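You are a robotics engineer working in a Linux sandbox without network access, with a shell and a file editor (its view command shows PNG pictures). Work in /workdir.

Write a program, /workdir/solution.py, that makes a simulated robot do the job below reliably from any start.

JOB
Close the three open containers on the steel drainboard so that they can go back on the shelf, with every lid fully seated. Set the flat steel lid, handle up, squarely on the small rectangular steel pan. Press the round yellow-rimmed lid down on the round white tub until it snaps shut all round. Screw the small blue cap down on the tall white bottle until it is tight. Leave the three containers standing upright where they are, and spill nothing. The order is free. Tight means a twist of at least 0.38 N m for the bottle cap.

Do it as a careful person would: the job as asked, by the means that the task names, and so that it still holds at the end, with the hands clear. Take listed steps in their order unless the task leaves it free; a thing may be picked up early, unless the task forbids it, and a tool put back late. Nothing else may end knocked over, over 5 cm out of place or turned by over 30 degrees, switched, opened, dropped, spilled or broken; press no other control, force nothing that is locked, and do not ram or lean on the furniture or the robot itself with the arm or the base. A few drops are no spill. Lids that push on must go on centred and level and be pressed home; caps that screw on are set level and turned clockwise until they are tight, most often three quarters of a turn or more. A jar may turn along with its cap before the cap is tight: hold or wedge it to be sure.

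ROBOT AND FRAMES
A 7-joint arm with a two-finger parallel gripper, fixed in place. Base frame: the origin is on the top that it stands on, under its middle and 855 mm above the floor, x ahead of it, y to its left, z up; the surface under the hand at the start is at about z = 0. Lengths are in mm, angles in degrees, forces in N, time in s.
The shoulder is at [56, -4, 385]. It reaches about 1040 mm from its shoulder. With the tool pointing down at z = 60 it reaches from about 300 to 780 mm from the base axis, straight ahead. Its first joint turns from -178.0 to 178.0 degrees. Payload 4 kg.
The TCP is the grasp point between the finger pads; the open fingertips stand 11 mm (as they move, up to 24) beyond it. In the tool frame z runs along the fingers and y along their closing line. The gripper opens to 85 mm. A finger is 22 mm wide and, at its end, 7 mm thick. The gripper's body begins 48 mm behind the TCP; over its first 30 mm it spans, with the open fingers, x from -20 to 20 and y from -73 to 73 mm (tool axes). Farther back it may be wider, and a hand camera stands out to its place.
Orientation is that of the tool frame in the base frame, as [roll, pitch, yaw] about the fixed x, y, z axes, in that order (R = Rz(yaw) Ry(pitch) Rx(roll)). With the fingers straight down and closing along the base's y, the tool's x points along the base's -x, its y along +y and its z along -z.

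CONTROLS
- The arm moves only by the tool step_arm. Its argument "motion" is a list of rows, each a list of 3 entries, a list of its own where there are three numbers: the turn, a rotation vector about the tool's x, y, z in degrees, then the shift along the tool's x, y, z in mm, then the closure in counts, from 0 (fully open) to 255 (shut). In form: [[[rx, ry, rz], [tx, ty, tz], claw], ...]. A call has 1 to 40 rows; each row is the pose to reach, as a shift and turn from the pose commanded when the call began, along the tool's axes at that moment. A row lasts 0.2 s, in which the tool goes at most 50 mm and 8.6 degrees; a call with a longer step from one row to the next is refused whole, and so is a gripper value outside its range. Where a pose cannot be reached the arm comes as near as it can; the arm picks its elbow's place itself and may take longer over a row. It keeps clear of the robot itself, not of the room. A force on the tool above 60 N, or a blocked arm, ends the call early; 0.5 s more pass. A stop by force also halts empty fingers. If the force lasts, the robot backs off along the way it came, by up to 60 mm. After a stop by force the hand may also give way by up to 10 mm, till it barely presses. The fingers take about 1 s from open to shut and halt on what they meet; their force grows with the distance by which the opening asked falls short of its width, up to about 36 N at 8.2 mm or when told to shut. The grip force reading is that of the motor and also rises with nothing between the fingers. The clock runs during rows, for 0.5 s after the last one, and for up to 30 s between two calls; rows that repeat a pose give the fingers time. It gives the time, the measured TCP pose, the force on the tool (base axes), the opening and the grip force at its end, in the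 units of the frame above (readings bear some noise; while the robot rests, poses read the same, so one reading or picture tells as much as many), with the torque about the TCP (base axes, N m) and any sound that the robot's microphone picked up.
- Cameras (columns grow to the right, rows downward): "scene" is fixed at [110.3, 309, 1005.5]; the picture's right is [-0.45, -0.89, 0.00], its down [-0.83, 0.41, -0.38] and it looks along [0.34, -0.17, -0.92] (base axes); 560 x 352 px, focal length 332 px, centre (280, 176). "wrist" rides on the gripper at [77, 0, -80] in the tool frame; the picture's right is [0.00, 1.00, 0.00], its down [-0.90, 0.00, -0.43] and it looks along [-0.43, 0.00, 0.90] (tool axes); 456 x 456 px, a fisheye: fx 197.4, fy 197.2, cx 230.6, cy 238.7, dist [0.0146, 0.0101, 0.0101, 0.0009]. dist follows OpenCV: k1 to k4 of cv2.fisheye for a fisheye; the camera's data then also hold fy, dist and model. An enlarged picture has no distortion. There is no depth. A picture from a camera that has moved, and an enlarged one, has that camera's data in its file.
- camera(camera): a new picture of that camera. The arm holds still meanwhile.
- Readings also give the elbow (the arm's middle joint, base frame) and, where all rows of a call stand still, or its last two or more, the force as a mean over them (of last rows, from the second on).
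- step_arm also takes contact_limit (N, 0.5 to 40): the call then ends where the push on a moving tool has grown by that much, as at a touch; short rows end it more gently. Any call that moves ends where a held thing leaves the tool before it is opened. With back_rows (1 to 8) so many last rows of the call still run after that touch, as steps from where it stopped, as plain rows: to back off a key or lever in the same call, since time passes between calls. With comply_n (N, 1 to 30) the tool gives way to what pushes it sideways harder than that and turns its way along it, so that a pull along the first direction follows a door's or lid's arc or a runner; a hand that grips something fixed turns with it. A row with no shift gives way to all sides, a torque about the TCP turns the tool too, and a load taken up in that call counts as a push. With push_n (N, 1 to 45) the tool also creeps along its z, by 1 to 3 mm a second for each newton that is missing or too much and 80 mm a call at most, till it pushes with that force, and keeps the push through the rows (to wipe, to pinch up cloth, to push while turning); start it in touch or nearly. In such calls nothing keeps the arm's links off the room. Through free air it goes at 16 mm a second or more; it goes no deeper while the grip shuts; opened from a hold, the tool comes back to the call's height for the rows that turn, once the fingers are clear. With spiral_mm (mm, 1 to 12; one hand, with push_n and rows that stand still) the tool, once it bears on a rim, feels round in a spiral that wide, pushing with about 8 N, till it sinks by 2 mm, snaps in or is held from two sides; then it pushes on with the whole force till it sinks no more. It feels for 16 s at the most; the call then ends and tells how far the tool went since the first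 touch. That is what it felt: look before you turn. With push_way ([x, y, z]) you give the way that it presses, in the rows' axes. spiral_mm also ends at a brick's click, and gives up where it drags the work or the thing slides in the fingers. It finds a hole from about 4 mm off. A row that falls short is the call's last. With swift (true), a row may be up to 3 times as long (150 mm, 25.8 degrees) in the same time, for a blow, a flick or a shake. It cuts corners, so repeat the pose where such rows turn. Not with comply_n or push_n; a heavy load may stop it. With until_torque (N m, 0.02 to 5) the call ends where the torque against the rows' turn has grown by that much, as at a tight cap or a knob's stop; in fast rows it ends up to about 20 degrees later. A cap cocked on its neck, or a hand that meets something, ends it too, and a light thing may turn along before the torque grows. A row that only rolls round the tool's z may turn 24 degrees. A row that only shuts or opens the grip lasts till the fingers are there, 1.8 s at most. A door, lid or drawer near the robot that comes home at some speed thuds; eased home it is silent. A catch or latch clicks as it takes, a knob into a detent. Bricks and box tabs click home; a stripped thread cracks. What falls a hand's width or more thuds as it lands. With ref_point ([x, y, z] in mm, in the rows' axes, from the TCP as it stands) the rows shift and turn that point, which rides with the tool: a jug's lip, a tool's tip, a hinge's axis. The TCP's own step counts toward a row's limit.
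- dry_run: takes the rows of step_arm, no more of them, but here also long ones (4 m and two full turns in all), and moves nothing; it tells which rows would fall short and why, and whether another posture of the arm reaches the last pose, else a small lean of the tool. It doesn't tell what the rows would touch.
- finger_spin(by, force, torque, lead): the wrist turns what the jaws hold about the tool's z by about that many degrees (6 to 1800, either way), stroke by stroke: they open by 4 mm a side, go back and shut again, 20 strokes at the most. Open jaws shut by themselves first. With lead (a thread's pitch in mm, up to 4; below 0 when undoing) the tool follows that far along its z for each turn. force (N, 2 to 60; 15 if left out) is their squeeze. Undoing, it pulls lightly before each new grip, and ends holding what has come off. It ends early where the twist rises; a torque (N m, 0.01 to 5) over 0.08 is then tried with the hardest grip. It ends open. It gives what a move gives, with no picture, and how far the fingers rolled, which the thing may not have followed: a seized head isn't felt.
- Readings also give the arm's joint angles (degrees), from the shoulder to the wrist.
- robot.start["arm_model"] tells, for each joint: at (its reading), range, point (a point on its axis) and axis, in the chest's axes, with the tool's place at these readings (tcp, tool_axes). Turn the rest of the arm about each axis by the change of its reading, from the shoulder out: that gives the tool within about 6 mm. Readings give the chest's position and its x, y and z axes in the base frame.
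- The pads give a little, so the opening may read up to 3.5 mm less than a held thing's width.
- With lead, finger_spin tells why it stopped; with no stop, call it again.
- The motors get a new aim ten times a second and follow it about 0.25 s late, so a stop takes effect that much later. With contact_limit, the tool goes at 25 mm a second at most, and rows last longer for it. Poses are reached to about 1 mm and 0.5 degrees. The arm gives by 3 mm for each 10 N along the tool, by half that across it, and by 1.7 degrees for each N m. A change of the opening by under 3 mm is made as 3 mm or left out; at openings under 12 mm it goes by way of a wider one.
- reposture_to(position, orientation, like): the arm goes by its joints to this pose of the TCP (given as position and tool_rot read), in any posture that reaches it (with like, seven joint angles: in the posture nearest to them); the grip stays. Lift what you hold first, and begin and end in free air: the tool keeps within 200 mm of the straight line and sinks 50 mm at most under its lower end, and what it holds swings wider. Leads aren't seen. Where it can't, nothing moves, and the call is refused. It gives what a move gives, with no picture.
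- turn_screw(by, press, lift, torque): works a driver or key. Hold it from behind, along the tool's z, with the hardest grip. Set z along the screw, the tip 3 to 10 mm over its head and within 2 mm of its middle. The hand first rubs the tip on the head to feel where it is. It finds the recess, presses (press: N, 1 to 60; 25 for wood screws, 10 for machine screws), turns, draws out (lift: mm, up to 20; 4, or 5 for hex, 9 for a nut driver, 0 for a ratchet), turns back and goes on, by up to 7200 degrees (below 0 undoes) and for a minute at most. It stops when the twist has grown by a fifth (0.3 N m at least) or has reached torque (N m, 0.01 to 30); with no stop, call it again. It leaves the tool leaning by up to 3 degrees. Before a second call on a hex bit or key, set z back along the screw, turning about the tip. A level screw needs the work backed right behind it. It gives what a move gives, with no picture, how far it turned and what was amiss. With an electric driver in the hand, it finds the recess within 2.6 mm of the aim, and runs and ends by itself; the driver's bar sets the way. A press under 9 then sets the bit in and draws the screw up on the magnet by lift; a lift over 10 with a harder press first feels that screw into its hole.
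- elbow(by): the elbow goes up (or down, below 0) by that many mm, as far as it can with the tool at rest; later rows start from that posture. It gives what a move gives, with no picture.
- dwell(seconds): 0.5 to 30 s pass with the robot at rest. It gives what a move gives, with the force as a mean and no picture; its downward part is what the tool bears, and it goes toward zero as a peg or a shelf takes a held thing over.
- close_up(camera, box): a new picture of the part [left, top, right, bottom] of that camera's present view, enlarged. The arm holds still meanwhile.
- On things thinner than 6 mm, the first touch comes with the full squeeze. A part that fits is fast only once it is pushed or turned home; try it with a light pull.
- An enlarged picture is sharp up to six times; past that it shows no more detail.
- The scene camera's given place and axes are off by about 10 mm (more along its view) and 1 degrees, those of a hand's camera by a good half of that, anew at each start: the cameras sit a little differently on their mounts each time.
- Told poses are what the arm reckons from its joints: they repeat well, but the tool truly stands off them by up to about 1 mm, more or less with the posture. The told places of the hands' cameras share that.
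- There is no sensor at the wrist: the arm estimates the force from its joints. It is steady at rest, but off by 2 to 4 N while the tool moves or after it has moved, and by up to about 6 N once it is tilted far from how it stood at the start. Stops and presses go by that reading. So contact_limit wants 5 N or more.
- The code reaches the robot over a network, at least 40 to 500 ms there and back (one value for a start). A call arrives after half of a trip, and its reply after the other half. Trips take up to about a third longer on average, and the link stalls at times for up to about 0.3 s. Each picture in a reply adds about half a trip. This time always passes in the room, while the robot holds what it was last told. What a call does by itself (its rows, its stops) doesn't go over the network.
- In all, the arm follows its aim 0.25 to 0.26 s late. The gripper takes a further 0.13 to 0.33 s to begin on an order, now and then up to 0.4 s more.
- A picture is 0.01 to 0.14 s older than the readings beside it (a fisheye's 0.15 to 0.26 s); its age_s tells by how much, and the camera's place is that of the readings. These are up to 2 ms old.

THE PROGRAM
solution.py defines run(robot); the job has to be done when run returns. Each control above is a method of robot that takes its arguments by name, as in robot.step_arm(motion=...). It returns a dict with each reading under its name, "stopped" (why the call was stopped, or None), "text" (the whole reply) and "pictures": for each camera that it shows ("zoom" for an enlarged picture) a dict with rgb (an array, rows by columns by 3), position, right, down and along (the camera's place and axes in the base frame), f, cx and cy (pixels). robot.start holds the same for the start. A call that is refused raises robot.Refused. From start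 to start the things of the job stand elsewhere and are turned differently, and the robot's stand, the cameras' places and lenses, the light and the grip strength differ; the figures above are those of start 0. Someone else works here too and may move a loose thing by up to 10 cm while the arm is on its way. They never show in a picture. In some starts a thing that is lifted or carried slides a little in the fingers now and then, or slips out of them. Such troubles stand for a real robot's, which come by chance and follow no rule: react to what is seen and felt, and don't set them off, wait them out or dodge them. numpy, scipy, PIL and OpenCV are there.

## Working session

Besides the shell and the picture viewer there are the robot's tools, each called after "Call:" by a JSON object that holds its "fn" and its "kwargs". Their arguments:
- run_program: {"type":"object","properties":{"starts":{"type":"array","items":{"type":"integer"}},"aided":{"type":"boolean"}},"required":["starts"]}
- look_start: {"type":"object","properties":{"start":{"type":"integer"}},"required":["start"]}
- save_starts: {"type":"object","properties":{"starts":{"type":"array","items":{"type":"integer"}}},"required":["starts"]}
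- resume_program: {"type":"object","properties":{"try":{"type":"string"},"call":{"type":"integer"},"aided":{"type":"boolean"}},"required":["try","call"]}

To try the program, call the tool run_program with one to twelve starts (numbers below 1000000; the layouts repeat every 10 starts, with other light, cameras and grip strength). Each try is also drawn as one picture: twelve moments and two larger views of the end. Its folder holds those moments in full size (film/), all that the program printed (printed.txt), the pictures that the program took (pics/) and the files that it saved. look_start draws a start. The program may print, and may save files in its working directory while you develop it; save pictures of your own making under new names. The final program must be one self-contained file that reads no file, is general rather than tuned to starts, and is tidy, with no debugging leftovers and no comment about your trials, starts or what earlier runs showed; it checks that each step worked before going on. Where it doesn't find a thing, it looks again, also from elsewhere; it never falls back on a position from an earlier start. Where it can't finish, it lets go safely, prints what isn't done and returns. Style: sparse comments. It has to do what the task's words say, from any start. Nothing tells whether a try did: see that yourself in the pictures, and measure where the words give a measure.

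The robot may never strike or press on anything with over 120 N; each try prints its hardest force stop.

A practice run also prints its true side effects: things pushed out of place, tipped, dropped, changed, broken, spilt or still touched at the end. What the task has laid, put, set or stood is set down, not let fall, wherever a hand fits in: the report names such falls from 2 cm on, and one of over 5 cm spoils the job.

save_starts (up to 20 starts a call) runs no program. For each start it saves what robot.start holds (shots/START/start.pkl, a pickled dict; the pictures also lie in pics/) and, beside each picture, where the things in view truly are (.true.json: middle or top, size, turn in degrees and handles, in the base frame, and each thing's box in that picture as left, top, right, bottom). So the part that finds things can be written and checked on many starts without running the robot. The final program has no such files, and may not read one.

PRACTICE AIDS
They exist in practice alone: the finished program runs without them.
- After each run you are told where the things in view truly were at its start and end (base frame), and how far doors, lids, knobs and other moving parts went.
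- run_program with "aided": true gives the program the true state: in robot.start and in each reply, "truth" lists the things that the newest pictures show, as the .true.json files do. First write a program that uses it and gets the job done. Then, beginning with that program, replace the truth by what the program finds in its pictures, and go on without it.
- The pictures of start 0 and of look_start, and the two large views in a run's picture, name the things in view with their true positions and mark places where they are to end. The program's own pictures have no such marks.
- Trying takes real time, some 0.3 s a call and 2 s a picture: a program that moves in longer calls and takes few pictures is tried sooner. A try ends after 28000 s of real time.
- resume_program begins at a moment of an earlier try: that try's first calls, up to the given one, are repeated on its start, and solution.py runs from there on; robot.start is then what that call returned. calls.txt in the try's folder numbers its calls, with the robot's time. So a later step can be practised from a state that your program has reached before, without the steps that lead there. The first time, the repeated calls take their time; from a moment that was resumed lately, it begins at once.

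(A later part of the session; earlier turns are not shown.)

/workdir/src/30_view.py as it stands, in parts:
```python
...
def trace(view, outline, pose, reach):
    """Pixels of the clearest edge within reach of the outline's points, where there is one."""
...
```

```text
truly, at the start (base frame, mm): steel pan lid middle [197.0, 435.0, 18.0], turned -126.0 degrees; sixth size steel pan middle [535.0, 425.0, 33.0], turned 176.0 degrees; soda crystals tub middle [428.0, 129.0, 54.0], turned 135.0 degrees; pot detergent bottle middle [558.0, -62.0, 119.0], turned -177.0 degrees
truly, at the end (base frame, mm): steel pan lid middle [536.0, 425.0, 83.0], turned 176.0 degrees; sixth size steel pan middle [535.0, 425.0, 33.0], turned 176.0 degrees; soda crystals tub middle [447.0, 163.0, 54.0], turned 137.0 degrees; pot detergent bottle middle [573.0, -35.0, 119.0], turned 3.0 degrees; bottle cap middle [573.0, -35.0, 232.0], turned 150.0 degrees; lid middle [446.0, 164.0, 107.0], turned -65.0 degrees; left mixer hot tap middle [635.0, -280.0, 158.0], turned to 0.0 degrees (shut 0.0, open 120.0); left swing spout middle [573.0, -332.0, 201.0], turned to -38.0 degrees (shut -70.0, open 70.0)
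truly, parts that move: left swing spout turns from -70 (shut) to 70 (open) degrees: -38 at the start, -38 to -38 on the way, -38 at the end; left mixer hot tap turns from 0 (shut) to 120 (open) degrees: 0 at the start, 0 to 0 on the way, 0 at the end; left mixer cold tap turns from 0 (shut) to 120 (open) degrees: 0 at the start, 0 to 0 on the way, 0 at the end

  [623] t1166 sight blue cap r12 ok sc 0.59 sh 0.86 err [-0.8  1.6  0. ] z 232.0 tilt 0 cam 315
flat touch True [ 0.4 -0.2  0.4] [ 1.5  1.3 -0.6]
  push [ 0.6  2.6 21.5]
  push [ 1.7  1.9 41.2]
  push [ 0.6  1.5 52.2]
swung [-0.3  4.6 40.6] 36.7 None
Trouble: the blue cap is not tight
[632] t1185 survey
  !! moved pot detergent bottle [561.0, -57.0, 119.0] [564.0, -54.0, 119.0]
[671] t1252 tighten_cap
  [679] t1264 sight blue cap r30 ok sc 0.61 sh 1.00 err [ 0.1 -0.7  0. ] z 232.0 tilt 0 cam 352
  [687] t1278 sight blue cap r12 ok sc 0.58 sh 0.84 err [-1.   1.6  0. ] z 232.0 tilt 0 cam 315
flat touch True [0.3 0.4 0.3] [ 1.6 -1.4  2.5]
  push [ 3.1 -0.1 22.9]
  push [ 2.1 -0.2 41.2]
  push [ 2.9  0.  52.1]
swung [ 2.3  6.2 40.8] 36.7 None
Trouble: the blue cap is not tight
[696] t1296 survey
  !! moved pot detergent bottle [564.0, -54.0, 119.0] [567.0, -50.0, 119.0]
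[744] t1378 tighten_cap
  [752] t1390 sight blue cap r30 ok sc 0.61 sh 1.00 err [ 0.9  0.5 -0. ] z 232.0 tilt 0 cam 352
  [758] t1401 sight blue cap r12 ok sc 0.59 sh 0.84 err [-0.7  2.1 -0. ] z 232.0 tilt 0 cam 315
flat touch True [-0.2  0.3  0.6] [1.7 0.6 1. ]
  push [-0.4  0.8 23.3]
  push [ 1.   2.5 41.8]
  push [ 2.1  1.3 50.3]
  push [ 2.4  1.2 52.5]
swung [ 1.6  5.2 42.1] 36.7 None
Trouble: the blue cap is not tight
[766] t1418 survey
  !! moved pot detergent bottle [567.0, -50.0, 119.0] [570.0, -47.0, 119.0]
[804] t1481 tighten_cap
  [810] t1491 sight blue cap r30 ok sc 0.61 sh 1.00 err [-0.3  0.2 -0. ] z 232.0 tilt 0 cam 353
  [816] t1501 sight blue cap r12 ok sc 0.59 sh 0.84 err [-1.5  2.3 -0. ] z 232.0 tilt 0 cam 315
flat touch True [ 0.3 -0.2  0.4] [ 2.2 -1.4  1.4]
  push [ 1.5  0.4 22.9]
  push [ 3.4 -0.4 40.2]
  push [ 3.2 -0.6 51.7]
swung [-0.1  8.4 41.7] 34.7 None
  [825] step_arm [] stopped in row 4: the held thing left the tool; the commanded pose is now the measured one [571.9, -25.8, 258.8] 35.6
Trouble: the blue cap is not tight
[826] t1521 survey
  !! moved pot detergent bottle [570.0, -47.0, 119.0] [570.0, -40.0, 119.0]
[864] t1586 tighten_cap
  [872] t1599 sight blue cap r30 ok sc 0.61 sh 1.00 err [ 0.  -0.3 -0. ] z 232.0 tilt 0 cam 352
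  [878] t1609 sight blue cap r12 ok sc 0.58 sh 0.82 err [-1.   2.1 -0. ] z 232.0 tilt 0 cam 315
flat touch True [-0.1  0.2  0.4] [ 2.2 -0.8  0.4]
  push [ 2.6 -0.8 19.7]
  push [ 2.8 -0.8 40.8]
  push [ 1.6  1.1 51.4]
swung [ 0.3  7.6 41.8] 36.7 None
Trouble: the blue cap is not tight
Not closed: the bottle.
calls 886 time 1626.7 cpu 76

start 4: the program ran to its end; ended at 788 s after 466 calls; force stops 2, the hardest at 60 N; side effects: none; picture: runs/031_start4/film.png
truly, at the start (base frame, mm): steel pan lid middle [180.0, 363.0, 18.0], turned 3.0 degrees; sixth size steel pan middle [450.0, 437.0, 33.0], turned -117.0 degrees; soda crystals tub middle [418.0, 172.0, 54.0], turned -2.0 degrees; pot detergent bottle middle [550.0, 43.0, 119.0], turned -61.0 degrees
truly, at the end (base frame, mm): steel pan lid middle [449.0, 437.0, 83.0], turned -117.0 degrees; sixth size steel pan middle [450.0, 437.0, 33.0], turned -117.0 degrees; pot detergent bottle middle [558.0, 54.0, 119.0], turned -109.0 degrees; bottle cap middle [558.0, 54.0, 232.0], turned -131.0 degrees; lid middle [419.0, 173.0, 107.0], turned -74.0 degrees; left mixer hot tap middle [635.0, -280.0, 158.0], turned to 0.0 degrees (shut 0.0, open 120.0); left swing spout middle [573.0, -332.0, 201.0], turned to -38.0 degrees (shut -70.0, open 70.0)
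truly, parts that move: left swing spout turns from -70 (shut) to 70 (open) degrees: -38 at the start, -38 to -38 on the way, -38 at the end; left mixer hot tap turns from 0 (shut) to 120 (open) degrees: 0 at the start, 0 to 0 on the way, 0 at the end; left mixer cold tap turns from 0 (shut) to 120 (open) degrees: 0 at the start, 0 to 0 on the way, 0 at the end
sight pan r30 ok sc 0.30 sh 0.53 err [-0.9 -0.2  0. ] z 33.0 tilt 0 cam 185
[302] t513 set_plate
  [309] t524 sight steel lid r30 ok sc 0.41 sh 0.80 err [-0.6 -0.6 -0.1] z 83.0 tilt 0 cam 228
plate [-0.7 -0.4 -0.1]
  [317] t535 sight bottle r30 ok sc 0.59 sh 1.00 err [-0.2 -0.   0. ] z 119.0 tilt 0 cam 298
[317] t535 take_cap
  [324] t551 sight blue cap r30 ok sc 0.61 sh 1.00 err [-1.  -0.4 -0. ] z 9.0 tilt 0 cam 128
  [328] t557 sight blue cap r12 ok sc 0.58 sh 0.72 err [-0.2 -0.5 -0. ] z 9.0 tilt 0 cam 55
[332] t565 set_cap
  [337] t573 sight bottle r30 ok sc 0.59 sh 1.00 err [-0.7  0.3  0. ] z 119.0 tilt 0 cam 298
  [339] in hand blue cap: shift [-0.8 -0.2 -6.5] tilt 1 true 0 err [-0.4 -0.5  0.4] w 44.5
set True [0.5 0.2 0.3]
  == set_cap: turned 0 cap [551.0, 45.0, 235.0] tilt 0 bottle [551.0, 45.0] yaw -61.0
[346] t587 run_cap_down
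  [353] t597 sight blue cap r30 ok sc 0.61 sh 1.00 err [-1.1  0.3 -0. ] z 235.0 tilt 0 cam 353
  [356] t600 sight blue cap r12 ok sc 0.57 sh 0.78 err [-1.5 -1.8  0. ] z 235.0 tilt 0 cam 277
stroke [ 0.5 -0.8 -2. ] [-0.1  0.3  0.1] 44.9
stroke [ 0.9  0.3 -3.7] [-0.2  0.2  0.1] 44.5
  == run_cap_down: turned 251 cap [551.0, 46.0, 232.0] tilt 0 bottle [551.0, 46.0] yaw -65.0
[373] t632 tighten_cap
  [381] t644 sight blue cap r30 ok sc 0.61 sh 1.00 err [-0.1 -0.4  0. ] z 232.0 tilt 0 cam 353
  [390] t659 sight blue cap r12 ok sc 0.59 sh 0.94 err [-1.5  1.2  0. ] z 232.0 tilt 0 cam 315
flat touch True [-0.6  0.4  0.4] [ 0.5 -1.3  1. ]
  push [-1.3 -0.1 17.9]
  push [-1.8  0.9 36. ]
  push [ 1.9 -0.9 49. ]
  push [-0.1  0.1 52.8]
swung [ 1.3 -0.6 42.7] 47.2 None
  [399] step_arm [] stopped in row 4: the held thing left the tool; the commanded pose is now the measured one [554.1, 69.2, 255.3] 38.0
Trouble: the blue cap is not tight
[400] t679 survey
  !! moved pot detergent bottle [551.0, 46.0, 119.0] [554.0, 49.0, 119.0]
[440] t749 tighten_cap
  [448] t759 sight blue cap r30 ok sc 0.61 sh 1.00 err [ 0.1  0.3 -0. ] z 232.0 tilt 0 cam 352
  [454] t768 sight blue cap r12 ok sc 0.59 sh 0.95 err [-1.5  2.  -0. ] z 232.0 tilt 0 cam 315
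flat touch True [-0.1  0.2  0.4] [ 0.8 -1.8  0.2]
  push [ 0.2  0.3 20.1]
  push [-1.4  0.8 36.7]
  push [ 0.1  0.7 49.8]
  push [ 1.7 -1.2 51.2]
swung [ 0.3  1.6 42.8] 34.1 None
  !! moved pot detergent bottle [554.0, 49.0, 119.0] [558.0, 54.0, 119.0]
  == tighten_cap: turned 265 cap [558.0, 54.0, 232.0] tilt 0 bottle [558.0, 54.0] yaw -109.0
All three containers are closed.
calls 465 time 787.5 cpu 63

start 5: the program ran to its end; ended at 1225 s after 638 calls; force stops 0; side effects: none; picture: runs/031_start5/film.png
truly, at the start (base frame, mm): steel pan lid middle [205.0, 372.0, 18.0], turned 6.0 degrees; sixth size steel pan middle [433.0, 446.0, 33.0], turned 170.0 degrees; soda crystals tub middle [551.0, 271.0, 54.0], turned -6.0 degrees; pot detergent bottle middle [569.0, 41.0, 119.0], turned 168.0 degrees
truly, at the end (base frame, mm): steel pan lid middle [423.0, 446.0, 83.0], turned -16.0 degrees; sixth size steel pan middle [422.0, 447.0, 33.0], turned 165.0 degrees; soda crystals tub middle [551.0, 364.0, 54.0], turned 10.0 degrees; pot detergent bottle middle [573.0, 45.0, 119.0], turned 145.0 degrees; bottle cap middle [573.0, 45.0, 232.0], turned -15.0 degrees; lid middle [552.0, 364.0, 107.0], turned -5.0 degrees; left mixer hot tap middle [635.0, -280.0, 158.0], turned to 0.0 degrees (shut 0.0, open 120.0); left swing spout middle [573.0, -332.0, 201.0], turned to -38.0 degrees (shut -70.0, open 70.0)
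truly, parts that move: left swing spout turns from -70 (shut) to 70 (open) degrees: -38 at the start, -38 to -38 on the way, -38 at the end; left mixer hot tap turns from 0 (shut) to 120 (open) degrees: 0 at the start, 0 to 0 on the way, 0 at the end
sh 0.74 err [ 0.8 -1.  -0.3] z 18.0 tilt 0 cam 67
  [469] step_arm [] stopped in row 5: the held thing left the tool; the commanded pose is now the measured one [204.6, 370.8, 119.3] 0.0
Trouble: the arm was stopped: stopped in row 5: the held thing left the tool; the commanded pose is now the measured one
[472] t919 survey
  [514] t994 sight pan r30 ok sc 0.47 sh 0.92 err [-0.4 -0.8 -0.4] z 33.0 tilt 0 cam 245
[514] t994 take_plate
  [521] t1006 sight steel lid r30 ok sc 0.38 sh 0.98 err [ 0.9 -1.  -0.3] z 18.0 tilt 0 cam 164
  [525] t1015 sight steel lid r12 ok sc 0.34 sh 0.76 err [-0.1 -1.  -0.3] z 18.0 tilt 0 cam 67
  [536] t1033 sight pan r30 ok sc 0.27 sh 0.53 err [ 1.1 -1.4 -0.6] z 33.0 tilt 0 cam 185
[538] t1037 set_plate
  [547] t1053 sight steel lid r30 ok sc 0.42 sh 0.87 err [-0.3 -1.1 -0.2] z 83.0 tilt 0 cam 229
plate [-0.3 -0.7 -0.5]
  [556] t1067 sight bottle r30 ok sc 0.58 sh 0.97 err [-0.4 -0.1 -0. ] z 119.0 tilt 0 cam 298
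[556] t1067 take_cap
  [561] t1078 sight blue cap r30 ok sc 0.61 sh 1.00 err [-0.9 -0.4  0. ] z 9.0 tilt 0 cam 128
  [566] t1087 sight blue cap r12 ok sc 0.57 sh 0.91 err [-0.4  0.2  0. ] z 9.0 tilt 0 cam 56
[570] t1096 set_cap
  [574] t1103 sight bottle r30 ok sc 0.58 sh 0.97 err [-0.4  0.1  0. ] z 119.0 tilt 0 cam 298
  [576] in hand blue cap: shift [ 0.2 -0.5 -1.3] tilt 0 true 0 err [-0.1  0.3 -1. ] w 44.4
set True [-0.7  0.3  1.2]
  == set_cap: turned 0 cap [568.0, 41.0, 235.0] tilt 0 bottle [568.0, 41.0] yaw 169.0
[583] t1119 run_cap_down
  [589] t1130 sight blue cap r30 ok sc 0.61 sh 1.00 err [-0.3  0.3  0. ] z 235.0 tilt 0 cam 353
  [594] t1137 sight blue cap r12 ok sc 0.49 sh 0.68 err [-1.   2.5 -0. ] z 235.0 tilt 0 cam 278
stroke [ 0.2 -0.  -1.1] [ 0.2  0.1 -0.1] 44.4
stroke [ 2.  -0.2 -3.1] [-0.4  0.   0.1] 44.4
  == run_cap_down: turned 247 cap [570.0, 41.0, 232.0] tilt 0 bottle [570.0, 41.0] yaw 163.0
[611] t1172 tighten_cap
  [619] t1187 sight blue cap r30 ok sc 0.61 sh 1.00 err [-1.1 -0.2 -0. ] z 232.0 tilt 0 cam 352
  [628] t1203 sight blue cap r12 ok sc 0.59 sh 0.91 err [-2.3  1.1 -0. ] z 232.0 tilt 0 cam 314
flat touch True [0.3 0.3 0.1] [ 2.4 -2.3 -1.7]
  push [ 2.4 -1.6 18.7]
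  push [ 1.8 -0.9 36.2]
  push [ 2.2 -2.6 49.4]
  push [ 3.2 -2.  51.1]
swung [ 3.1  2.2 41.4] 39.6 None
  !! moved pot detergent bottle [570.0, 41.0, 119.0] [573.0, 45.0, 119.0]
  == tighten_cap: turned 261 cap [573.0, 45.0, 232.0] tilt 0 bottle [573.0, 45.0] yaw 145.0
All three containers are closed.
calls 638 time 1224.0 cpu 77

start 6: the program ran to its end; ended at 1226 s after 748 calls; force stops 2, the hardest at 60 N; side effects: none; picture: runs/031_start6/film.png
truly, at the start (base frame, mm): steel pan lid middle [121.0, 349.0, 18.0], turned 54.0 degrees; sixth size steel pan middle [543.0, 432.0, 33.0], turned -29.0 degrees; soda crystals tub middle [394.0, 219.0, 54.0], turned -178.0 degrees; pot detergent bottle middle [544.0, 170.0, 119.0], turned 141.0 degrees
truly, at the end (base frame, mm): steel pan lid middle [543.0, 432.0, 83.0], turned -28.0 degrees; sixth size steel pan middle [543.0, 432.0, 33.0], turned -29.0 degrees; soda crystals tub middle [394.0, 219.0, 54.0], turned -178.0 degrees; pot detergent bottle middle [544.0, 170.0, 119.0], turned 141.0 degrees; lid middle [397.0, 216.0, 111.0], turned -60.0 degrees; bottle cap middle [280.0, 230.0, 9.0], turned -90.0 degrees
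truly, parts that move: left swing spout turns from -70 (shut) to 70 (open) degrees: -38 at the start, -38 to -38 on the way, -38 at the end; left mixer hot tap turns from 0 (shut) to 120 (open) degrees: 0 at the start, 0 to 0 on the way, 0 at the end; left mixer cold tap turns from 0 (shut) to 120 (open) degrees: 0 at the start, 0 to 0 on the way, 0 at the end
s seen
[465] t780 survey
  [497] t831 sight pan r30 ok sc 0.44 sh 0.86 err [-0.3 -0.5  0. ] z 33.0 tilt 0 cam 245
[497] t831 take_plate
  [503] t841 sight steel lid r30 ok sc 0.38 sh 0.81 err [ 0.4 -0.6 -0.2] z 18.0 tilt 0 cam 164
  [506] t848 sight steel lid r12 ok sc 0.33 sh 0.70 err [-0.2 -1.5 -0.3] z 18.0 tilt 0 cam 67
  [518] t867 sight pan r30 ok sc 0.28 sh 0.51 err [ 0.6 -1.   0.2] z 33.0 tilt 0 cam 185
[520] t871 set_plate
  [529] t887 sight steel lid r30 ok sc 0.36 sh 0.70 err [ 0.1 -0.4 -0.4] z 83.0 tilt 0 cam 228
plate [-0.5  0.5  0.4]
  [537] t898 sight bottle r30 ok sc 0.58 sh 0.95 err [-0.2 -0.6  0. ] z 119.0 tilt 0 cam 298
[537] t898 take_cap
Trouble: no room for the arm
[538] t900 survey
  [575] t965 sight bottle r30 FAIL sc 0.13 sh 0.14 err [-371.1   -8.4    0. ] z 119.0 tilt 0 cam 298
  [576] t965 sight bottle r115 FAIL sc 0.18 sh 0.23 err [-304.7   26.2    0. ] z 119.0 tilt 0 cam 298
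  [582] t974 sight bottle r30 FAIL sc 0.14 sh 0.16 err [-372.5  -12.9    0. ] z 119.0 tilt 0 cam 298
  [583] t974 sight bottle r115 FAIL sc 0.16 sh 0.20 err [-306.1   19.7    0. ] z 119.0 tilt 0 cam 298
Trouble: the bottle is not where it was seen
[583] t974 survey
  [621] t1030 sight bottle r30 FAIL sc 0.12 sh 0.15 err [-334.4  243.4    0. ] z 119.0 tilt 0 cam 298
  [622] t1030 sight bottle r115 FAIL sc 0.24 sh 0.29 err [-217.3  268.6    0. ] z 119.0 tilt 0 cam 298
  [627] t1039 sight bottle r30 FAIL sc 0.12 sh 0.17 err [-340.1  264.4    0. ] z 119.0 tilt 0 cam 298
  [628] t1039 sight bottle r115 FAIL sc 0.25 sh 0.17 err [-443.9  293.5    0. ] z 119.0 tilt 0 cam 298
Trouble: the bottle is not where it was seen
[628] t1039 survey
  [665] t1094 sight bottle r30 ok sc 0.56 sh 0.95 err [-0.1 -0.   0. ] z 119.0 tilt 0 cam 298
[665] t1094 take_cap
Trouble: no room for the arm
[666] t1096 survey
  [704] t1156 sight bottle r30 ok sc 0.56 sh 0.95 err [-0.1 -0.1 -0. ] z 119.0 tilt 0 cam 298
[704] t1156 take_cap
Trouble: no room for the arm
[705] t1158 survey
  [740] t1217 sight bottle r30 FAIL sc 0.16 sh 0.16 err [-370.8   -8.9    0. ] z 119.0 tilt 0 cam 298
  [741] t1217 sight bottle r115 FAIL sc 0.16 sh 0.17 err [-304.3   25.7    0. ] z 119.0 tilt 0 cam 298
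  [746] t1225 sight bottle r30 FAIL sc 0.13 sh 0.15 err [-372.9  -12.7    0. ] z 119.0 tilt 0 cam 298
  [747] t1225 sight bottle r115 FAIL sc 0.18 sh 0.25 err [-306.8   19.3    0. ] z 119.0 tilt 0 cam 298
Trouble: the bottle is not where it was seen
Not closed: the tub, the bottle.
calls 747 time 1225.0 cpu 112

start 7: the program ran to its end; ended at 616 s after 360 calls; force stops 0; side effects: none; picture: runs/031_start7/film.png
truly, at the start (base frame, mm): steel pan lid middle [197.0, 383.0, 18.0], turned 98.0 degrees; sixth size steel pan middle [499.0, 377.0, 33.0], turned -83.0 degrees; soda crystals tub middle [519.0, 202.0, 54.0], turned 87.0 degrees; pot detergent bottle middle [543.0, 38.0, 119.0], turned 51.0 degrees
truly, at the end (base frame, mm): steel pan lid middle [499.0, 375.0, 83.0], turned -83.0 degrees; sixth size steel pan middle [499.0, 377.0, 33.0], turned -83.0 degrees; soda crystals tub middle [520.0, 202.0, 54.0], turned 86.0 degrees; pot detergent bottle middle [544.0, 50.0, 119.0], turned 26.0 degrees; bottle cap middle [544.0, 50.0, 232.0], turned -32.0 degrees; lid middle [521.0, 202.0, 107.0], turned -164.0 degrees; left mixer hot tap middle [585.0, -280.0, 158.0], turned to 0.0 degrees (shut 0.0, open 120.0); left swing spout middle [523.0, -332.0, 201.0], turned to -38.0 degrees (shut -70.0, open 70.0)
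truly, parts that move: left swing spout turns from -70 (shut) to 70 (open) degrees: -38 at the start, -38 to -38 on the way, -38 at the end; left mixer hot tap turns from 0 (shut) to 120 (open) degrees: 0 at the start, 0 to 0 on the way, 0 at the end
no longer in its place
  [236] t420 sight pan r30 ok sc 0.41 sh 0.89 err [-0.6 -0.1  0.4] z 33.0 tilt 0 cam 245
[236] t420 take_plate
  [241] t426 sight steel lid r30 FAIL sc 0.19 sh 0.33 err [-72.2 -12.7   0.3] z 18.0 tilt 0 cam 163
  [242] t426 sight steel lid r115 ok sc 0.24 sh 0.53 err [ 0.5 -0.4 -0.2] z 18.0 tilt 0 cam 163
  [245] t429 sight steel lid r30 ok sc 0.43 sh 0.99 err [ 0.3 -1.2  0.5] z 18.0 tilt 0 cam 163
  [248] t435 sight steel lid r12 ok sc 0.23 sh 0.67 err [ 0.9 -1.5  0.3] z 18.0 tilt 0 cam 67
  [260] t455 sight pan r30 ok sc 0.29 sh 0.60 err [-0.1 -0.5  0.2] z 33.0 tilt 0 cam 185
[263] t460 set_plate
  [271] t474 sight steel lid r30 ok sc 0.29 sh 0.85 err [-0.   0.5 -0.3] z 83.0 tilt 0 cam 229
plate [ 0.1 -1.  -0.5]
  [280] t486 sight bottle r30 ok sc 0.58 sh 0.94 err [ 0. -0. -0.] z 119.0 tilt 0 cam 298
[280] t486 take_cap
  [285] t495 sight blue cap r30 ok sc 0.61 sh 1.00 err [ 0.2  0.1 -0. ] z 9.0 tilt 0 cam 128
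  [289] t501 sight blue cap r12 ok sc 0.57 sh 0.87 err [0.2 0.5 0. ] z 9.0 tilt 0 cam 55
[295] t511 set_cap
  [300] t519 sight bottle r30 ok sc 0.58 sh 0.98 err [-0.1  0.  -0. ] z 119.0 tilt 0 cam 298
  [302] in hand blue cap: shift [-0.8 -0.  -0. ] tilt 1 true 0 err [-0.7 -0.  -0.4] w 44.7
set True [-0.1  0.6  0.5]
  == set_cap: turned 0 cap [543.0, 39.0, 235.0] tilt 0 bottle [543.0, 39.0] yaw 51.0
[307] t530 run_cap_down
  [313] t538 sight blue cap r30 ok sc 0.61 sh 1.00 err [-0.2 -0.1 -0. ] z 235.0 tilt 0 cam 353
  [318] t544 sight blue cap r12 ok sc 0.51 sh 0.76 err [-0.6  1.5 -0. ] z 235.0 tilt 0 cam 277
stroke [ 0.6 -0.4 -1.1] [0.6 0.2 0. ] 44.5
stroke [ 1.1  1.8 -2.5] [0.4 0.3 0.2] 44.5
  == run_cap_down: turned 248 cap [543.0, 41.0, 232.0] tilt 0 bottle [543.0, 41.0] yaw 46.0
[333] t572 tighten_cap
  [342] t586 sight blue cap r30 ok sc 0.61 sh 1.00 err [ 0.3  0.3 -0. ] z 232.0 tilt 0 cam 352
  [350] t598 sight blue cap r12 ok sc 0.59 sh 0.96 err [-1.5  1.9 -0. ] z 232.0 tilt 0 cam 315
flat touch True [-0.2  0.2  0.3] [ 2.4 -4.2  0.4]
  push [ 1.2 -1.6 18. ]
  push [ 2.5 -1.3 38.2]
  push [ 2.8 -2.4 49.9]
  push [ 1.  -2.8 53.7]
swung [-1.2  3.7 43.8] 35.6 None
  [358] step_arm [] stopped in row 4: the held thing left the tool; the commanded pose is now the measured one [545.5, 66.5, 256.4] 36.4
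  !! moved pot detergent bottle [543.0, 41.0, 119.0] [544.0, 50.0, 119.0]
  == tighten_cap: turned 262 cap [544.0, 50.0, 232.0] tilt 0 bottle [544.0, 50.0] yaw 26.0
All three containers are closed.
calls 360 time 615.6 cpu 38

start 8: the program ran to its end; ended at 800 s after 472 calls; force stops 0; side effects: none; picture: runs/031_start8/film.png
truly, at the start (base frame, mm): steel pan lid middle [391.0, 233.0, 18.0], turned 10.0 degrees; sixth size steel pan middle [633.0, -90.0, 33.0], turned 130.0 degrees; soda crystals tub middle [457.0, -180.0, 54.0], turned -111.0 degrees; pot detergent bottle middle [374.0, -366.0, 119.0], turned 30.0 degrees
truly, at the end (base frame, mm): steel pan lid middle [632.0, -91.0, 83.0], turned -50.0 degrees; sixth size steel pan middle [633.0, -90.0, 33.0], turned 130.0 degrees; soda crystals tub middle [458.0, -180.0, 54.0], turned -111.0 degrees; pot detergent bottle middle [374.0, -363.0, 119.0], turned 3.0 degrees; bottle cap middle [374.0, -363.0, 232.0], turned -97.0 degrees; lid middle [458.0, -180.0, 106.0], turned 140.0 degrees; left mixer hot tap middle [216.0, -612.0, 158.0], turned to 0.0 degrees (shut 0.0, open 120.0); left swing spout middle [136.0, -605.0, 201.0], turned to -38.0 degrees (shut -70.0, open 70.0)
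truly, parts that move: left swing spout turns from -70 (shut) to 70 (open) degrees: -38 at the start, -38 to -38 on the way, -38 at the end; left mixer hot tap turns from 0 (shut) to 120 (open) degrees: 0 at the start, 0 to 0 on the way, 0 at the end; left mixer cold tap turns from 0 (shut) to 120 (open) degrees: 0 at the start, 0 to 0 on the way, 0 at the end
 r30 ok sc 0.41 sh 0.89 err [-1.1 -0.9 -0.8] z 18.0 tilt 0 cam 164
  [302] t529 sight steel lid r12 ok sc 0.26 sh 0.72 err [-1.6 -0.2 -0.8] z 18.0 tilt 0 cam 67
  [307] step_arm [] stopped in row 6: the held thing left the tool; the commanded pose is now the measured one [388.9, 230.0, 131.9] 0.0
Trouble: the arm was stopped: stopped in row 6: the held thing left the tool; the commanded pose is now the measured one
[310] t543 survey
  [352] t608 sight pan r30 ok sc 0.43 sh 0.89 err [-1.7 -0.  -0.7] z 33.0 tilt 0 cam 245
[352] t608 take_plate
  [359] t617 sight steel lid r30 ok sc 0.40 sh 0.87 err [-0.5 -1.3 -0.5] z 18.0 tilt 0 cam 164
  [364] t625 sight steel lid r12 ok sc 0.28 sh 0.80 err [-1.5 -0.1 -0.3] z 18.0 tilt 0 cam 67
  [374] t641 sight pan r30 ok sc 0.28 sh 0.55 err [-2.1 -1.  -0.4] z 33.0 tilt 0 cam 185
[375] t644 set_plate
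  [384] t658 sight steel lid r30 ok sc 0.33 sh 0.85 err [-2.  -1.2 -0.8] z 83.0 tilt 0 cam 228
plate [-0.9 -1.2 -0.4]
  [393] t671 sight bottle r30 ok sc 0.58 sh 0.97 err [-0.1  1.  -0. ] z 119.0 tilt 0 cam 298
[393] t671 take_cap
  [398] t682 sight blue cap r30 ok sc 0.61 sh 1.00 err [ 0.1  0.7 -0. ] z 9.0 tilt 0 cam 128
  [403] t690 sight blue cap r12 ok sc 0.61 sh 1.00 err [ 1.7 -0.  -0. ] z 9.0 tilt 0 cam 54
[410] t701 set_cap
  [415] t709 sight bottle r30 ok sc 0.59 sh 0.98 err [ 0.1  1.1 -0. ] z 119.0 tilt 0 cam 298
  [419] in hand blue cap: shift [-1.8 -0.7 -0.1] tilt 5 true 0 err [-1.6 -0.3  0.5] w 44.4
set True [-0.5  0.5  0.5]
  == set_cap: turned 0 cap [372.0, -364.0, 235.0] tilt 0 bottle [372.0, -364.0] yaw 28.0
[424] t722 run_cap_down
  [430] t730 sight blue cap r30 ok sc 0.61 sh 1.00 err [-0.2  0.7 -0. ] z 235.0 tilt 0 cam 353
  [437] t737 sight blue cap r12 ok sc 0.54 sh 0.69 err [ 1.9  0.7 -0. ] z 235.0 tilt 0 cam 278
stroke [ 0.1 -1.1 -1.2] [0.2 0.2 0. ] 44.9
stroke [-1.6 -0.8 -1.6] [ 0.3 -0.1  0.1] 44.9
  == run_cap_down: turned 244 cap [371.0, -364.0, 232.0] tilt 0 bottle [371.0, -364.0] yaw 16.0
[452] t766 tighten_cap
  [458] t774 sight blue cap r30 ok sc 0.61 sh 1.00 err [-0.4 -0.1  0. ] z 232.0 tilt 0 cam 352
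  [464] t784 sight blue cap r12 ok sc 0.59 sh 0.93 err [0.9 1.6 0. ] z 232.0 tilt 0 cam 315
flat touch True [-0.1 -0.5  0.7] [ 0.2 -4.2  1.1]
  push [ 0.5 -3.6 23.7]
  push [ 1.2 -5.  43.8]
  push [ 2.  -5.1 52.5]
swung [ 0.6 -1.4 43.2] 36.7 None
  == tighten_cap: turned 264 cap [374.0, -363.0, 232.0] tilt 0 bottle [374.0, -363.0] yaw 3.0
All three containers are closed.
calls 472 time 799.8 cpu 54

start 9: the program ran to its end; ended at 1151 s after 633 calls; force stops 0; side effects: none; picture: runs/031_start9/film.png
truly, at the start (base frame, mm): steel pan lid middle [385.0, 153.0, 18.0], turned 69.0 degrees; sixth size steel pan middle [559.0, -30.0, 33.0], turned 20.0 degrees; soda crystals tub middle [383.0, -192.0, 54.0], turned 167.0 degrees; pot detergent bottle middle [291.0, -390.0, 119.0], turned -92.0 degrees; left swing spout middle [100.0, -640.0, 201.0], turned to -38.0 degrees (shut -70.0, open 70.0); left mixer hot tap middle [180.0, -647.0, 158.0], turned to 0.0 degrees (shut 0.0, open 120.0); lid middle [224.0, -271.0, 5.0], turned -135.0 degrees
truly, at the end (base frame, mm): steel pan lid middle [559.0, -29.0, 83.0], turned -161.0 degrees; sixth size steel pan middle [559.0, -30.0, 33.0], turned 20.0 degrees; soda crystals tub middle [385.0, -194.0, 54.0], turned 167.0 degrees; pot detergent bottle middle [300.0, -380.0, 119.0], turned 180.0 degrees; bottle cap middle [300.0, -380.0, 232.0], turned 131.0 degrees; lid middle [385.0, -194.0, 107.0], turned 126.0 degrees; left mixer hot tap middle [180.0, -647.0, 158.0], turned to 0.0 degrees (shut 0.0, open 120.0); left swing spout middle [100.0, -640.0, 201.0], turned to -38.0 degrees (shut -70.0, open 70.0)
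truly, parts that move: left swing spout turns from -70 (shut) to 70 (open) degrees: -38 at the start, -38 to -38 on the way, -38 at the end; left mixer hot tap turns from 0 (shut) to 120 (open) degrees: 0 at the start, 0 to 0 on the way, 0 at the end; left mixer cold tap turns from 0 (shut) to 120 (open) degrees: 0 at the start, 0 to 0 on the way, 0 at the end
1.  -5.2 44.1]
  [430] step_arm [] stopped in row 3: the arm was blocked (hand on something outside); the commanded pose is now the measured one [270.1, -396.9, 252.8] 36.0
  push [ 0.3 -2.4  0.5]
  push [ 0.3 -2.2 20.4]
swung [ 2.3 -0.9 21.3] 36.4 None
Trouble: the blue cap is not tight
[433] t817 survey
  !! moved pot detergent bottle [291.0, -390.0, 119.0] [296.0, -387.0, 119.0]
[470] t872 tighten_cap
  [480] t890 sight blue cap r30 ok sc 0.61 sh 1.00 err [ 0.9 -1.3 -0. ] z 232.0 tilt 0 cam 352
  [487] t904 sight blue cap r12 ok sc 0.59 sh 0.91 err [ 0.3  1.5 -0. ] z 232.0 tilt 0 cam 315
flat touch True [ 0.   0.2 -0.2] [-0.7  3.1  0.1]
  push [-0.5  6.2 20.5]
  push [ 0.6  7.2 38.9]
  push [ 0.6  5.2 42.6]
  push [-1.4  4.5 42.9]
  push [-3.2  3.6 43.1]
  push [-2.4  2.  42.6]
  [496] step_arm [] stopped in row 3: the arm was blocked (hand on something outside); the commanded pose is now the measured one [302.8, -366.3, 252.1] 36.0
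  push [-1.3  2.   2.5]
  push [-0.6  5.5 20.5]
swung [ 1.1  2.4 21.6] 36.0 None
Trouble: the blue cap is not tight
[499] t928 survey
[532] t979 tighten_cap
  [542] t998 sight blue cap r30 ok sc 0.61 sh 1.00 err [ 0.9 -0.9  0. ] z 232.0 tilt 0 cam 353
  [550] t1012 sight blue cap r12 ok sc 0.59 sh 0.83 err [1.2 1.3 0. ] z 232.0 tilt 0 cam 315
flat touch True [-0.5 -0.1 -0.2] [0.  3.6 0.2]
  push [ 2.   6.6 19.5]
  push [ 1.4  7.1 40.2]
  push [ 2.3  2.4 44.2]
  push [ 1.5 -0.9 44.3]
  push [ 3.3  4.  44.7]
  push [ 1.   3.6 43.9]
  push [ 2.4  0.4 44.6]
  [562] step_arm [] stopped in row 3: the arm was blocked (hand on something outside); the commanded pose is now the measured one [308.6, -370.5, 252.3] 36.0
  push [-0.7  4.1  2.3]
swung [2.1 1.7 2.4] 36.0 None
Trouble: the blue cap is not tight
[564] t1038 survey
[600] t1093 tighten_cap
  [609] t1109 sight blue cap r30 ok sc 0.61 sh 1.00 err [ 0.7 -1.3  0. ] z 232.0 tilt 0 cam 353
  [617] t1123 sight blue cap r12 ok sc 0.58 sh 0.83 err [1.  1.3 0. ] z 232.0 tilt 0 cam 315
flat touch True [-0.2  0.2 -0.2] [-0.4  2.4  0.9]
  push [ 1.3  4.8 20.6]
  push [ 0.8  5.  40.4]
  push [ 1.9  4.1 46.7]
  push [ 3.7  1.3 45.3]
  push [ 3.   4.2 47. ]
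  push [ 3.6 -1.5 46.9]
  push [ 1.2  0.6 45.2]
  push [ 1.1  0.9 45.2]
swung [ 1.1  6.  51. ] 35.6 None
  !! moved pot detergent bottle [297.0, -389.0, 119.0] [300.0, -380.0, 119.0]
  == tighten_cap: turned 260 cap [300.0, -380.0, 232.0] tilt 0 bottle [300.0, -380.0] yaw 180.0
All three containers are closed.
calls 633 time 1150.4 cpu 61

start 11: the program ran to its end; ended at 1394 s after 815 calls; force stops 0; side effects: none; picture: runs/031_start11/film.png
truly, at the start (base frame, mm): steel pan lid middle [184.0, 315.0, 18.0], turned -96.0 degrees; sixth size steel pan middle [520.0, 347.0, 33.0], turned 23.0 degrees; soda crystals tub middle [597.0, 137.0, 54.0], turned 22.0 degrees; pot detergent bottle middle [346.0, 81.0, 119.0], turned -157.0 degrees
truly, at the end (base frame, mm): steel pan lid middle [524.0, 344.0, 89.0], turned -157.0 degrees; sixth size steel pan middle [514.0, 349.0, 33.0], turned 20.0 degrees; soda crystals tub middle [588.0, 139.0, 54.0], turned 31.0 degrees; pot detergent bottle middle [349.0, 80.0, 119.0], turned -171.0 degrees; bottle cap middle [349.0, 80.0, 232.0], turned -42.0 degrees; lid middle [588.0, 139.0, 107.0], turned -76.0 degrees
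truly, parts that move: left swing spout turns from -70 (shut) to 70 (open) degrees: -38 at the start, -38 to -38 on the way, -38 at the end; left mixer hot tap turns from 0 (shut) to 120 (open) degrees: 0 at the start, 0 to 0 on the way, 0 at the end; left mixer cold tap turns from 0 (shut) to 120 (open) degrees: 0 at the start, 0 to 0 on the way, 0 at the end
eel lid r115 FAIL sc 0.28 sh 0.39 err [-515.9   23.1  -23.2] z 89.0 tilt 26 cam 228
Trouble: the steel lid is not where it was seen
[603] t1043 survey
  [648] t1115 sight bottle r30 ok sc 0.51 sh 0.86 err [-0.5 -0.5 -0. ] z 119.0 tilt 0 cam 298
[648] t1115 take_cap
  [654] t1125 sight blue cap r30 ok sc 0.61 sh 1.00 err [ 0.  -0.5 -0. ] z 9.0 tilt 0 cam 128
  [662] t1135 sight blue cap r12 ok sc 0.61 sh 1.00 err [0.  0.5 0. ] z 9.0 tilt 0 cam 53
[668] t1145 set_cap
  [672] t1150 sight bottle r30 ok sc 0.52 sh 0.84 err [-0.2 -0.5 -0. ] z 119.0 tilt 0 cam 298
  [676] in hand blue cap: shift [-0.6  0.1 -0.9] tilt 2 true 1 err [ 0.2  0.3 -0.5] w 44.8
set True [0.5 0.3 0.7]
  == set_cap: turned 0 cap [345.0, 80.0, 235.0] tilt 0 bottle [345.0, 80.0] yaw -157.0
[682] t1166 run_cap_down
  [687] t1174 sight blue cap r30 ok sc 0.61 sh 1.00 err [ 0.1 -0.3 -0. ] z 235.0 tilt 0 cam 353
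  [691] t1178 sight blue cap r12 ok sc 0.51 sh 0.72 err [-1.4  1.8 -0. ] z 235.0 tilt 0 cam 278
stroke [ 0.9  0.6 -1.7] [ 0.2 -0.1  0.1] 44.8
stroke [ 1.6  0.1 -3.7] [ 0.1 -0.1  0.3] 44.8
  == run_cap_down: turned 249 cap [347.0, 80.0, 232.0] tilt 0 bottle [347.0, 80.0] yaw -163.0
[708] t1211 tighten_cap
  [714] t1221 sight blue cap r30 ok sc 0.61 sh 1.00 err [-0.8 -0.4  0. ] z 232.0 tilt 0 cam 353
  [728] t1248 sight blue cap r12 ok sc 0.58 sh 0.98 err [ 2. -2.  0.] z 232.0 tilt 0 cam 315
flat touch True [-0.3 -0.2  0.2] [-0.9 -1.2 -0.5]
  push [-0.9 -1.  21.6]
  push [-1.5 -2.2 43. ]
  push [-3.2 -5.4 44.2]
  push [-3.5 -3.5 43.7]
  push [-2.4 -2.9 43.4]
  push [-2.8 -3.7 43.7]
  push [-3.  -4.8 44.3]
  [738] step_arm [] stopped in row 3: the arm was blocked (hand on something outside); the commanded pose is now the measured one [361.2, 63.4, 252.7] 36.0
  push [-2.9 -1.3  0. ]
swung [ 0.3 -4.1  5.4] 36.0 None
Trouble: the blue cap is not tight
[740] t1271 survey
[781] t1338 tighten_cap
  [787] t1346 sight blue cap r30 ok sc 0.61 sh 1.00 err [ 0.2 -0.5  0. ] z 232.0 tilt 0 cam 352
  [800] t1370 sight blue cap r12 ok sc 0.57 sh 0.90 err [ 1.7 -2.4  0. ] z 232.0 tilt 0 cam 315
flat touch True [-0.4 -0.7  0.1] [-2.9 -1.8 -0.2]
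  push [-3.3 -5.8 23.8]
  push [-0.9 -2.5 42.6]
  push [-6.2 -6.2 45.4]
  push [-4.3 -3.9 44.2]
  push [-7.2 -4.5 45.3]
  push [-5.1 -3.6 44.2]
  push [-6.1 -4.1 45. ]
  push [-8.9 -3.8 46.7]
swung [ 2.4 -1.  51.1] 36.0 None
  == tighten_cap: turned 268 cap [349.0, 80.0, 232.0] tilt 0 bottle [349.0, 80.0] yaw -171.0
Not closed: the pan.
calls 814 time 1394.1 cpu 81

start 18: the program ran to its end; ended at 962 s after 549 calls; force stops 0; side effects: none; picture: runs/031_start18/film.png
truly, at the start (base frame, mm): steel pan lid middle [391.0, 233.0, 18.0], turned 10.0 degrees; sixth size steel pan middle [633.0, -90.0, 33.0], turned 130.0 degrees; soda crystals tub middle [457.0, -180.0, 54.0], turned -111.0 degrees; pot detergent bottle middle [374.0, -366.0, 119.0], turned 30.0 degrees; bottle cap middle [325.0, 0.0, 9.0], turned -135.0 degrees
truly, at the end (base frame, mm): steel pan lid middle [633.0, -90.0, 83.0], turned 131.0 degrees; sixth size steel pan middle [633.0, -90.0, 33.0], turned 130.0 degrees; soda crystals tub middle [458.0, -180.0, 54.0], turned -111.0 degrees; pot detergent bottle middle [384.0, -363.0, 119.0], turned -6.0 degrees; bottle cap middle [384.0, -363.0, 232.0], turned -165.0 degrees; lid middle [458.0, -180.0, 107.0], turned 116.0 degrees; left mixer hot tap middle [216.0, -612.0, 158.0], turned to 0.0 degrees (shut 0.0, open 120.0); left swing spout middle [135.0, -605.0, 201.0], turned to -38.0 degrees (shut -70.0, open 70.0)
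truly, parts that move: left swing spout turns from -70 (shut) to 70 (open) degrees: -38 at the start, -38 to -38 on the way, -38 at the end; left mixer hot tap turns from 0 (shut) to 120 (open) degrees: 0 at the start, 0 to 0 on the way, 0 at the end; left mixer cold tap turns from 0 (shut) to 120 (open) degrees: 0 at the start, 0 to 0 on the way, 0 at the end
sh 0.56 err [-0.1  0.5  1.3] z 33.0 tilt 0 cam 185
[370] t669 set_plate
  [378] t684 sight steel lid r30 ok sc 0.32 sh 0.83 err [-0.1  0.2  1.2] z 83.0 tilt 0 cam 228
plate [-0.  -0.4  1. ]
  [387] t696 sight bottle r30 ok sc 0.58 sh 0.98 err [ 0.1  0.9 -0. ] z 119.0 tilt 0 cam 298
[387] t696 take_cap
  [395] t711 sight blue cap r30 ok sc 0.61 sh 1.00 err [-0.6  0.3 -0. ] z 9.0 tilt 0 cam 128
  [402] t721 sight blue cap r12 ok sc 0.59 sh 0.84 err [ 0.8 -0.7 -0. ] z 9.0 tilt 0 cam 55
[410] t733 set_cap
  [417] t742 sight bottle r30 ok sc 0.59 sh 0.98 err [-0.1  1.  -0. ] z 119.0 tilt 0 cam 298
  [420] in hand blue cap: shift [-1.5  1.   0. ] tilt 0 true 0 err [-1.4  1.   0.3] w 44.4
set True [ 0.6 -0.5 -0. ]
  == set_cap: turned 0 cap [376.0, -365.0, 235.0] tilt 0 bottle [376.0, -365.0] yaw 30.0
[425] t756 run_cap_down
  [431] t763 sight blue cap r30 ok sc 0.61 sh 1.00 err [-0.5  0.2  0. ] z 235.0 tilt 0 cam 352
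  [434] t766 sight blue cap r12 ok sc 0.57 sh 0.82 err [-2.2 -1.1  0. ] z 235.0 tilt 0 cam 278
stroke [ 1.5 -0.3 -1.5] [-0.3 -0.   0.1] 44.8
stroke [ 1.3 -0.9 -2.6] [-0.1  0.2  0.1] 44.8
  == run_cap_down: turned 251 cap [376.0, -367.0, 232.0] tilt 0 bottle [376.0, -367.0] yaw 24.0
[451] t798 tighten_cap
  [458] t808 sight blue cap r30 ok sc 0.61 sh 1.00 err [ 0.4  0.7 -0. ] z 232.0 tilt 0 cam 353
  [468] t824 sight blue cap r12 ok sc 0.59 sh 0.89 err [-1.6  3.5 -0. ] z 232.0 tilt 0 cam 316
flat touch True [-0.  -0.3  0. ] [4.5 1.5 0.5]
  push [ 3.7  4.1 20.7]
  push [ 6.1  2.6 37.6]
  push [ 5.9  2.7 42.3]
  push [ 5.5  1.9 42.1]
  push [ 6.5  1.7 42.4]
  push [ 6.2  1.  42.6]
  [478] step_arm [] stopped in row 3: the arm was blocked (hand on something outside); the commanded pose is now the measured one [382.5, -344.4, 252.6] 35.5
  push [4.1 2.5 1.8]
  push [ 4.7  5.7 22.1]
swung [ 7.7  6.6 18.2] 35.9 None
Trouble: the blue cap is not tight
[481] t848 survey
  !! moved pot detergent bottle [376.0, -367.0, 119.0] [381.0, -364.0, 119.0]
[520] t917 tighten_cap
  [529] t931 sight blue cap r30 ok sc 0.61 sh 1.00 err [ 0.7  0.7 -0. ] z 232.0 tilt 0 cam 352
  [538] t947 sight blue cap r12 ok sc 0.58 sh 0.90 err [-2.3  2.7 -0. ] z 232.0 tilt 0 cam 316
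flat touch True [-0.4 -0.1  0.3] [3.2 0.3 0.3]
  push [ 3.9  1.3 20.5]
  push [ 6.2  0.7 41.9]
  push [ 6.5 -0.2 52.7]
swung [ 7.6  6.4 43.4] 36.6 None
  == tighten_cap: turned 264 cap [384.0, -363.0, 232.0] tilt 0 bottle [384.0, -363.0] yaw -6.0
All three containers are closed.
calls 546 time 962.0 cpu 58
```

```bash
cd /workdir
cat /tmp/mock.txt | grep -v "\[\]$"; wc -l /tmp/mock.txt; for s in 0 1 2 3 4 5 6 7 8 9 11 18; do echo "== $s"; grep -h "^tub\|^slope\|snap'\|in hand yellow\|^Trouble\|60 N\|thud" runs/031_start$s/printed.txt | cut -c1-130 | uniq | grep -v "not tight" | head -24; done
```

```text
16 tub calls 160 short 0 bottle gap 44 cpu 16 ["no room for the arm @ ['close_bottle', 'take_cap', 'approach', 'travel', 'plan']"]
70 /tmp/mock.txt
== 0
  [88] step_arm [] stopped in row 10: the force on the tool passed its limit at 60 N (the readings are from after the stop); the  
  [129] in hand yellow lid: shift [-1.4  2.   0.9] tilt 10 true 10 err [-2.   0.6  1.7] w 9.2
  [133] in hand yellow lid: shift [-1.2  1.5  0.8] tilt 11 true 11 err [-1.6  0.8  1.1] w 9.5
slope [-1.6  0.1  0. ]
  [181] step_arm ['heard: snap'] None [365.5, 211.4, 151.0] 0.0
slope [ 1.7 -0.1  0. ]
slope [-0.   0.1  0. ]
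tub True [110.9 111.1 111.1 110.9 111.  111.1 110.9]
Trouble: the bottle is not where it was seen
== 1
  [144] in hand yellow lid: shift [-2.3  3.2  0. ] tilt 12 true 12 err [-2.4  2.7  0.8] w 9.6
  [146] in hand yellow lid: shift [-2.7  3.4  0.2] tilt 11 true 11 err [-3.2  2.5  1.8] w 9.6
Trouble: the yellow lid is not where it was seen
Trouble: no room for the arm
Trouble: the arm was stopped: the arm was blocked; the commanded pose is now the measured one
Trouble: no room for the arm
Trouble: the blue cap is not where it was seen
== 2
  [144] in hand yellow lid: shift [0.2 1.1 5.2] tilt 9 true 9 err [-0.   0.4 -1.5] w 9.6
  [146] in hand yellow lid: shift [0.3 1.3 5.8] tilt 11 true 11 err [-0.3  1.3 -0.2] w 9.6
slope [ 1.4 -2.1  0. ]
  [195] step_arm ['heard: snap'] None [499.4, 218.3, 135.8] 0.0
slope [-0.1 -0.1  0. ]
tub True [111.  111.  110.8 110.8 110.8 110.8 111. ]
== 3
  [126] in hand yellow lid: shift [-1.2 -2.   1.7] tilt 8 true 10 err [-1.7 -3.2  0.6] w 9.5
  [128] in hand yellow lid: shift [-0.4  0.2  0.5] tilt 13 true 13 err [-0.9 -0.5 -0.4] w 9.5
slope [1.6 2.9 0. ]
slope [1.7 2.6 0. ]
slope [1.3 2.7 0. ]
slope [1.3 2.5 0. ]
slope [0.4 2.4 0. ]
slope [0.6 2.3 0. ]
Trouble: the yellow lid does not snap shut
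slope [-1.1  2.4  0. ]
  [345] step_arm ['heard: snap'] None [449.3, 156.0, 173.6] 0.0
slope [0.1 0.  0. ]
tub True [111.1 111.4 111.5 111.3 111.2 111.1 111.3]
Trouble: the steel lid is no longer in its place
== 4
  [78] step_arm [] stopped in row 6: the force on the tool passed its limit at 60 N (the readings are from after the stop); the c 
  [98] step_arm [] stopped in row 4: the force on the tool passed its limit at 60 N (the readings are from after the stop); the c 
  [154] in hand yellow lid: shift [-0.5  1.1  1.5] tilt 10 true 10 err [-2.3  0.6  1.4] w 9.6
  [158] in hand yellow lid: shift [-0.2  1.   1.2] tilt 11 true 11 err [-2.  -0.1  1. ] w 9.6
slope [0.8 2.6 0. ]
  [206] step_arm ['heard: snap'] None [416.0, 162.9, 172.8] 0.0
slope [ 0.  -0.1  0. ]
tub True [110.6 110.7 110.7 110.8 110.7 110.8 110.8]
== 5
Trouble: the yellow lid has slipped out
  [142] reposture_to ['heard: thud'] None [316.1, 374.2, 400.2] 28.8
  [336] in hand yellow lid: shift [ 1.  -1.5  5.5] tilt 10 true 10 err [ 0.1 -1.8 -0. ] w 9.6
  [338] in hand yellow lid: shift [ 0.8 -1.6  5.8] tilt 11 true 10 err [-0.3 -1.5  0.5] w 9.6
slope [1.7 1.2 0. ]
  [383] step_arm ['heard: snap'] None [560.1, 357.7, 173.1] 0.0
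slope [-0.  0.  0.]
tub True [111.6 112.4 112.2 112.2 111.4 111.6 111.7]
Trouble: the arm was stopped: stopped in row 5: the held thing left the tool; the commanded pose is now the measured one
== 6
  [81] step_arm [] stopped in row 5: the force on the tool passed its limit at 60 N (the readings are from after the stop); the c 
  [101] step_arm [] stopped in row 7: the force on the tool passed its limit at 60 N (the readings are from after the stop); the c
  [149] in hand yellow lid: shift [-2.7  2.3  1.5] tilt 11 true 10 err [-2.4  2.2  2. ] w 9.6
  [153] in hand yellow lid: shift [-2.7  2.   1. ] tilt 11 true 11 err [-1.9  1.2  1.3] w 9.6
Trouble: the yellow lid is not where it was seen
Trouble: the tub is not where it was seen
Trouble: no room for the arm
Trouble: the bottle is not where it was seen
Trouble: no room for the arm
Trouble: the bottle is not where it was seen
== 7
  [112] in hand yellow lid: shift [-1.4  1.5  1. ] tilt 10 true 10 err [-1.8  0.2  0.6] w 9.6
  [116] in hand yellow lid: shift [-1.9  1.8  1.3] tilt 11 true 11 err [-1.8  0.1  0.8] w 9.6
slope [1.9 0.5 0. ]
  [150] step_arm ['heard: snap'] None [507.9, 199.6, 135.9] 0.0
slope [0.1 0.  0. ]
tub True [111.  111.3 111.  111.1 111.1 111.1 111.1]
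Trouble: the steel lid is no longer in its place
== 8
  [145] in hand yellow lid: shift [-5.6  2.2  1.5] tilt 12 true 12 err [-0.9 -1.6  0.6] w 9.6
  [147] in hand yellow lid: shift [-6.   1.9  2. ] tilt 11 true 11 err [-1.1 -1.6  0.2] w 9.6
slope [ 0.2 -0.2  0. ]
  [194] step_arm ['heard: snap'] None [454.6, -179.4, 134.4] 0.0
tub True [110.  110.  109.5 109.7 109.6 109.9 109.8]
Trouble: the arm was stopped: stopped in row 6: the held thing left the tool; the commanded pose is now the measured one
== 9
  [131] in hand yellow lid: shift [-0.2  1.5  1. ] tilt 10 true 10 err [-0.8  0.4  0.7] w 9.2
  [133] in hand yellow lid: shift [0.1 1.5 1.1] tilt 11 true 11 err [-0.2  0.8  1.3] w 9.2
slope [ 1.1 -2.3  0. ]
slope [ 1.2 -2.4  0. ]
slope [ 0.2 -2.1  0. ]
  [238] step_arm ['heard: snap'] None [384.9, -186.3, 136.2] 0.0
slope [ 0.1 -0.1  0. ]
tub True [111.2 111.3 111.  111.  111.1 111.1 111.4]
== 11
  [145] in hand yellow lid: shift [-1.3  1.3  0. ] tilt 10 true 10 err [-1.2  1.5 -0.5] w 9.2
  [147] in hand yellow lid: shift [-2.   1.8  0.5] tilt 11 true 11 err [-1.8  1.9 -0.3] w 9.2
slope [0.5 2.2 0. ]
slope [-0.6  2.3  0. ]
  [222] step_arm ['heard: snap'] None [600.8, 128.6, 136.1] 0.0
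slope [-0.  0.  0.]
tub True [111.1 111.5 111.3 111.2 111.1 111.  111.1]
Trouble: the steel lid is no longer in its place
Trouble: the steel lid is not where it was seen
== 18
  [135] in hand yellow lid: shift [3.7 3.2 0. ] tilt 12 true 12 err [-0.8  0.8 -0.5] w 9.6
  [137] in hand yellow lid: shift [3.4 3.9 1. ] tilt 12 true 11 err [-0.9  1.9  0.9] w 9.6
slope [ 1.5 -2.6  0. ]
slope [ 1.5 -2.7  0. ]
slope [ 1.5 -2.8  0. ]
slope [ 1.2 -2.1  0. ]
  [274] step_arm ['heard: snap'] None [452.6, -172.2, 174.5] 0.0
slope [0.1 0.  0. ]
tub True [110.9 111.  111.  110.9 111.  110.8 111.1]
```

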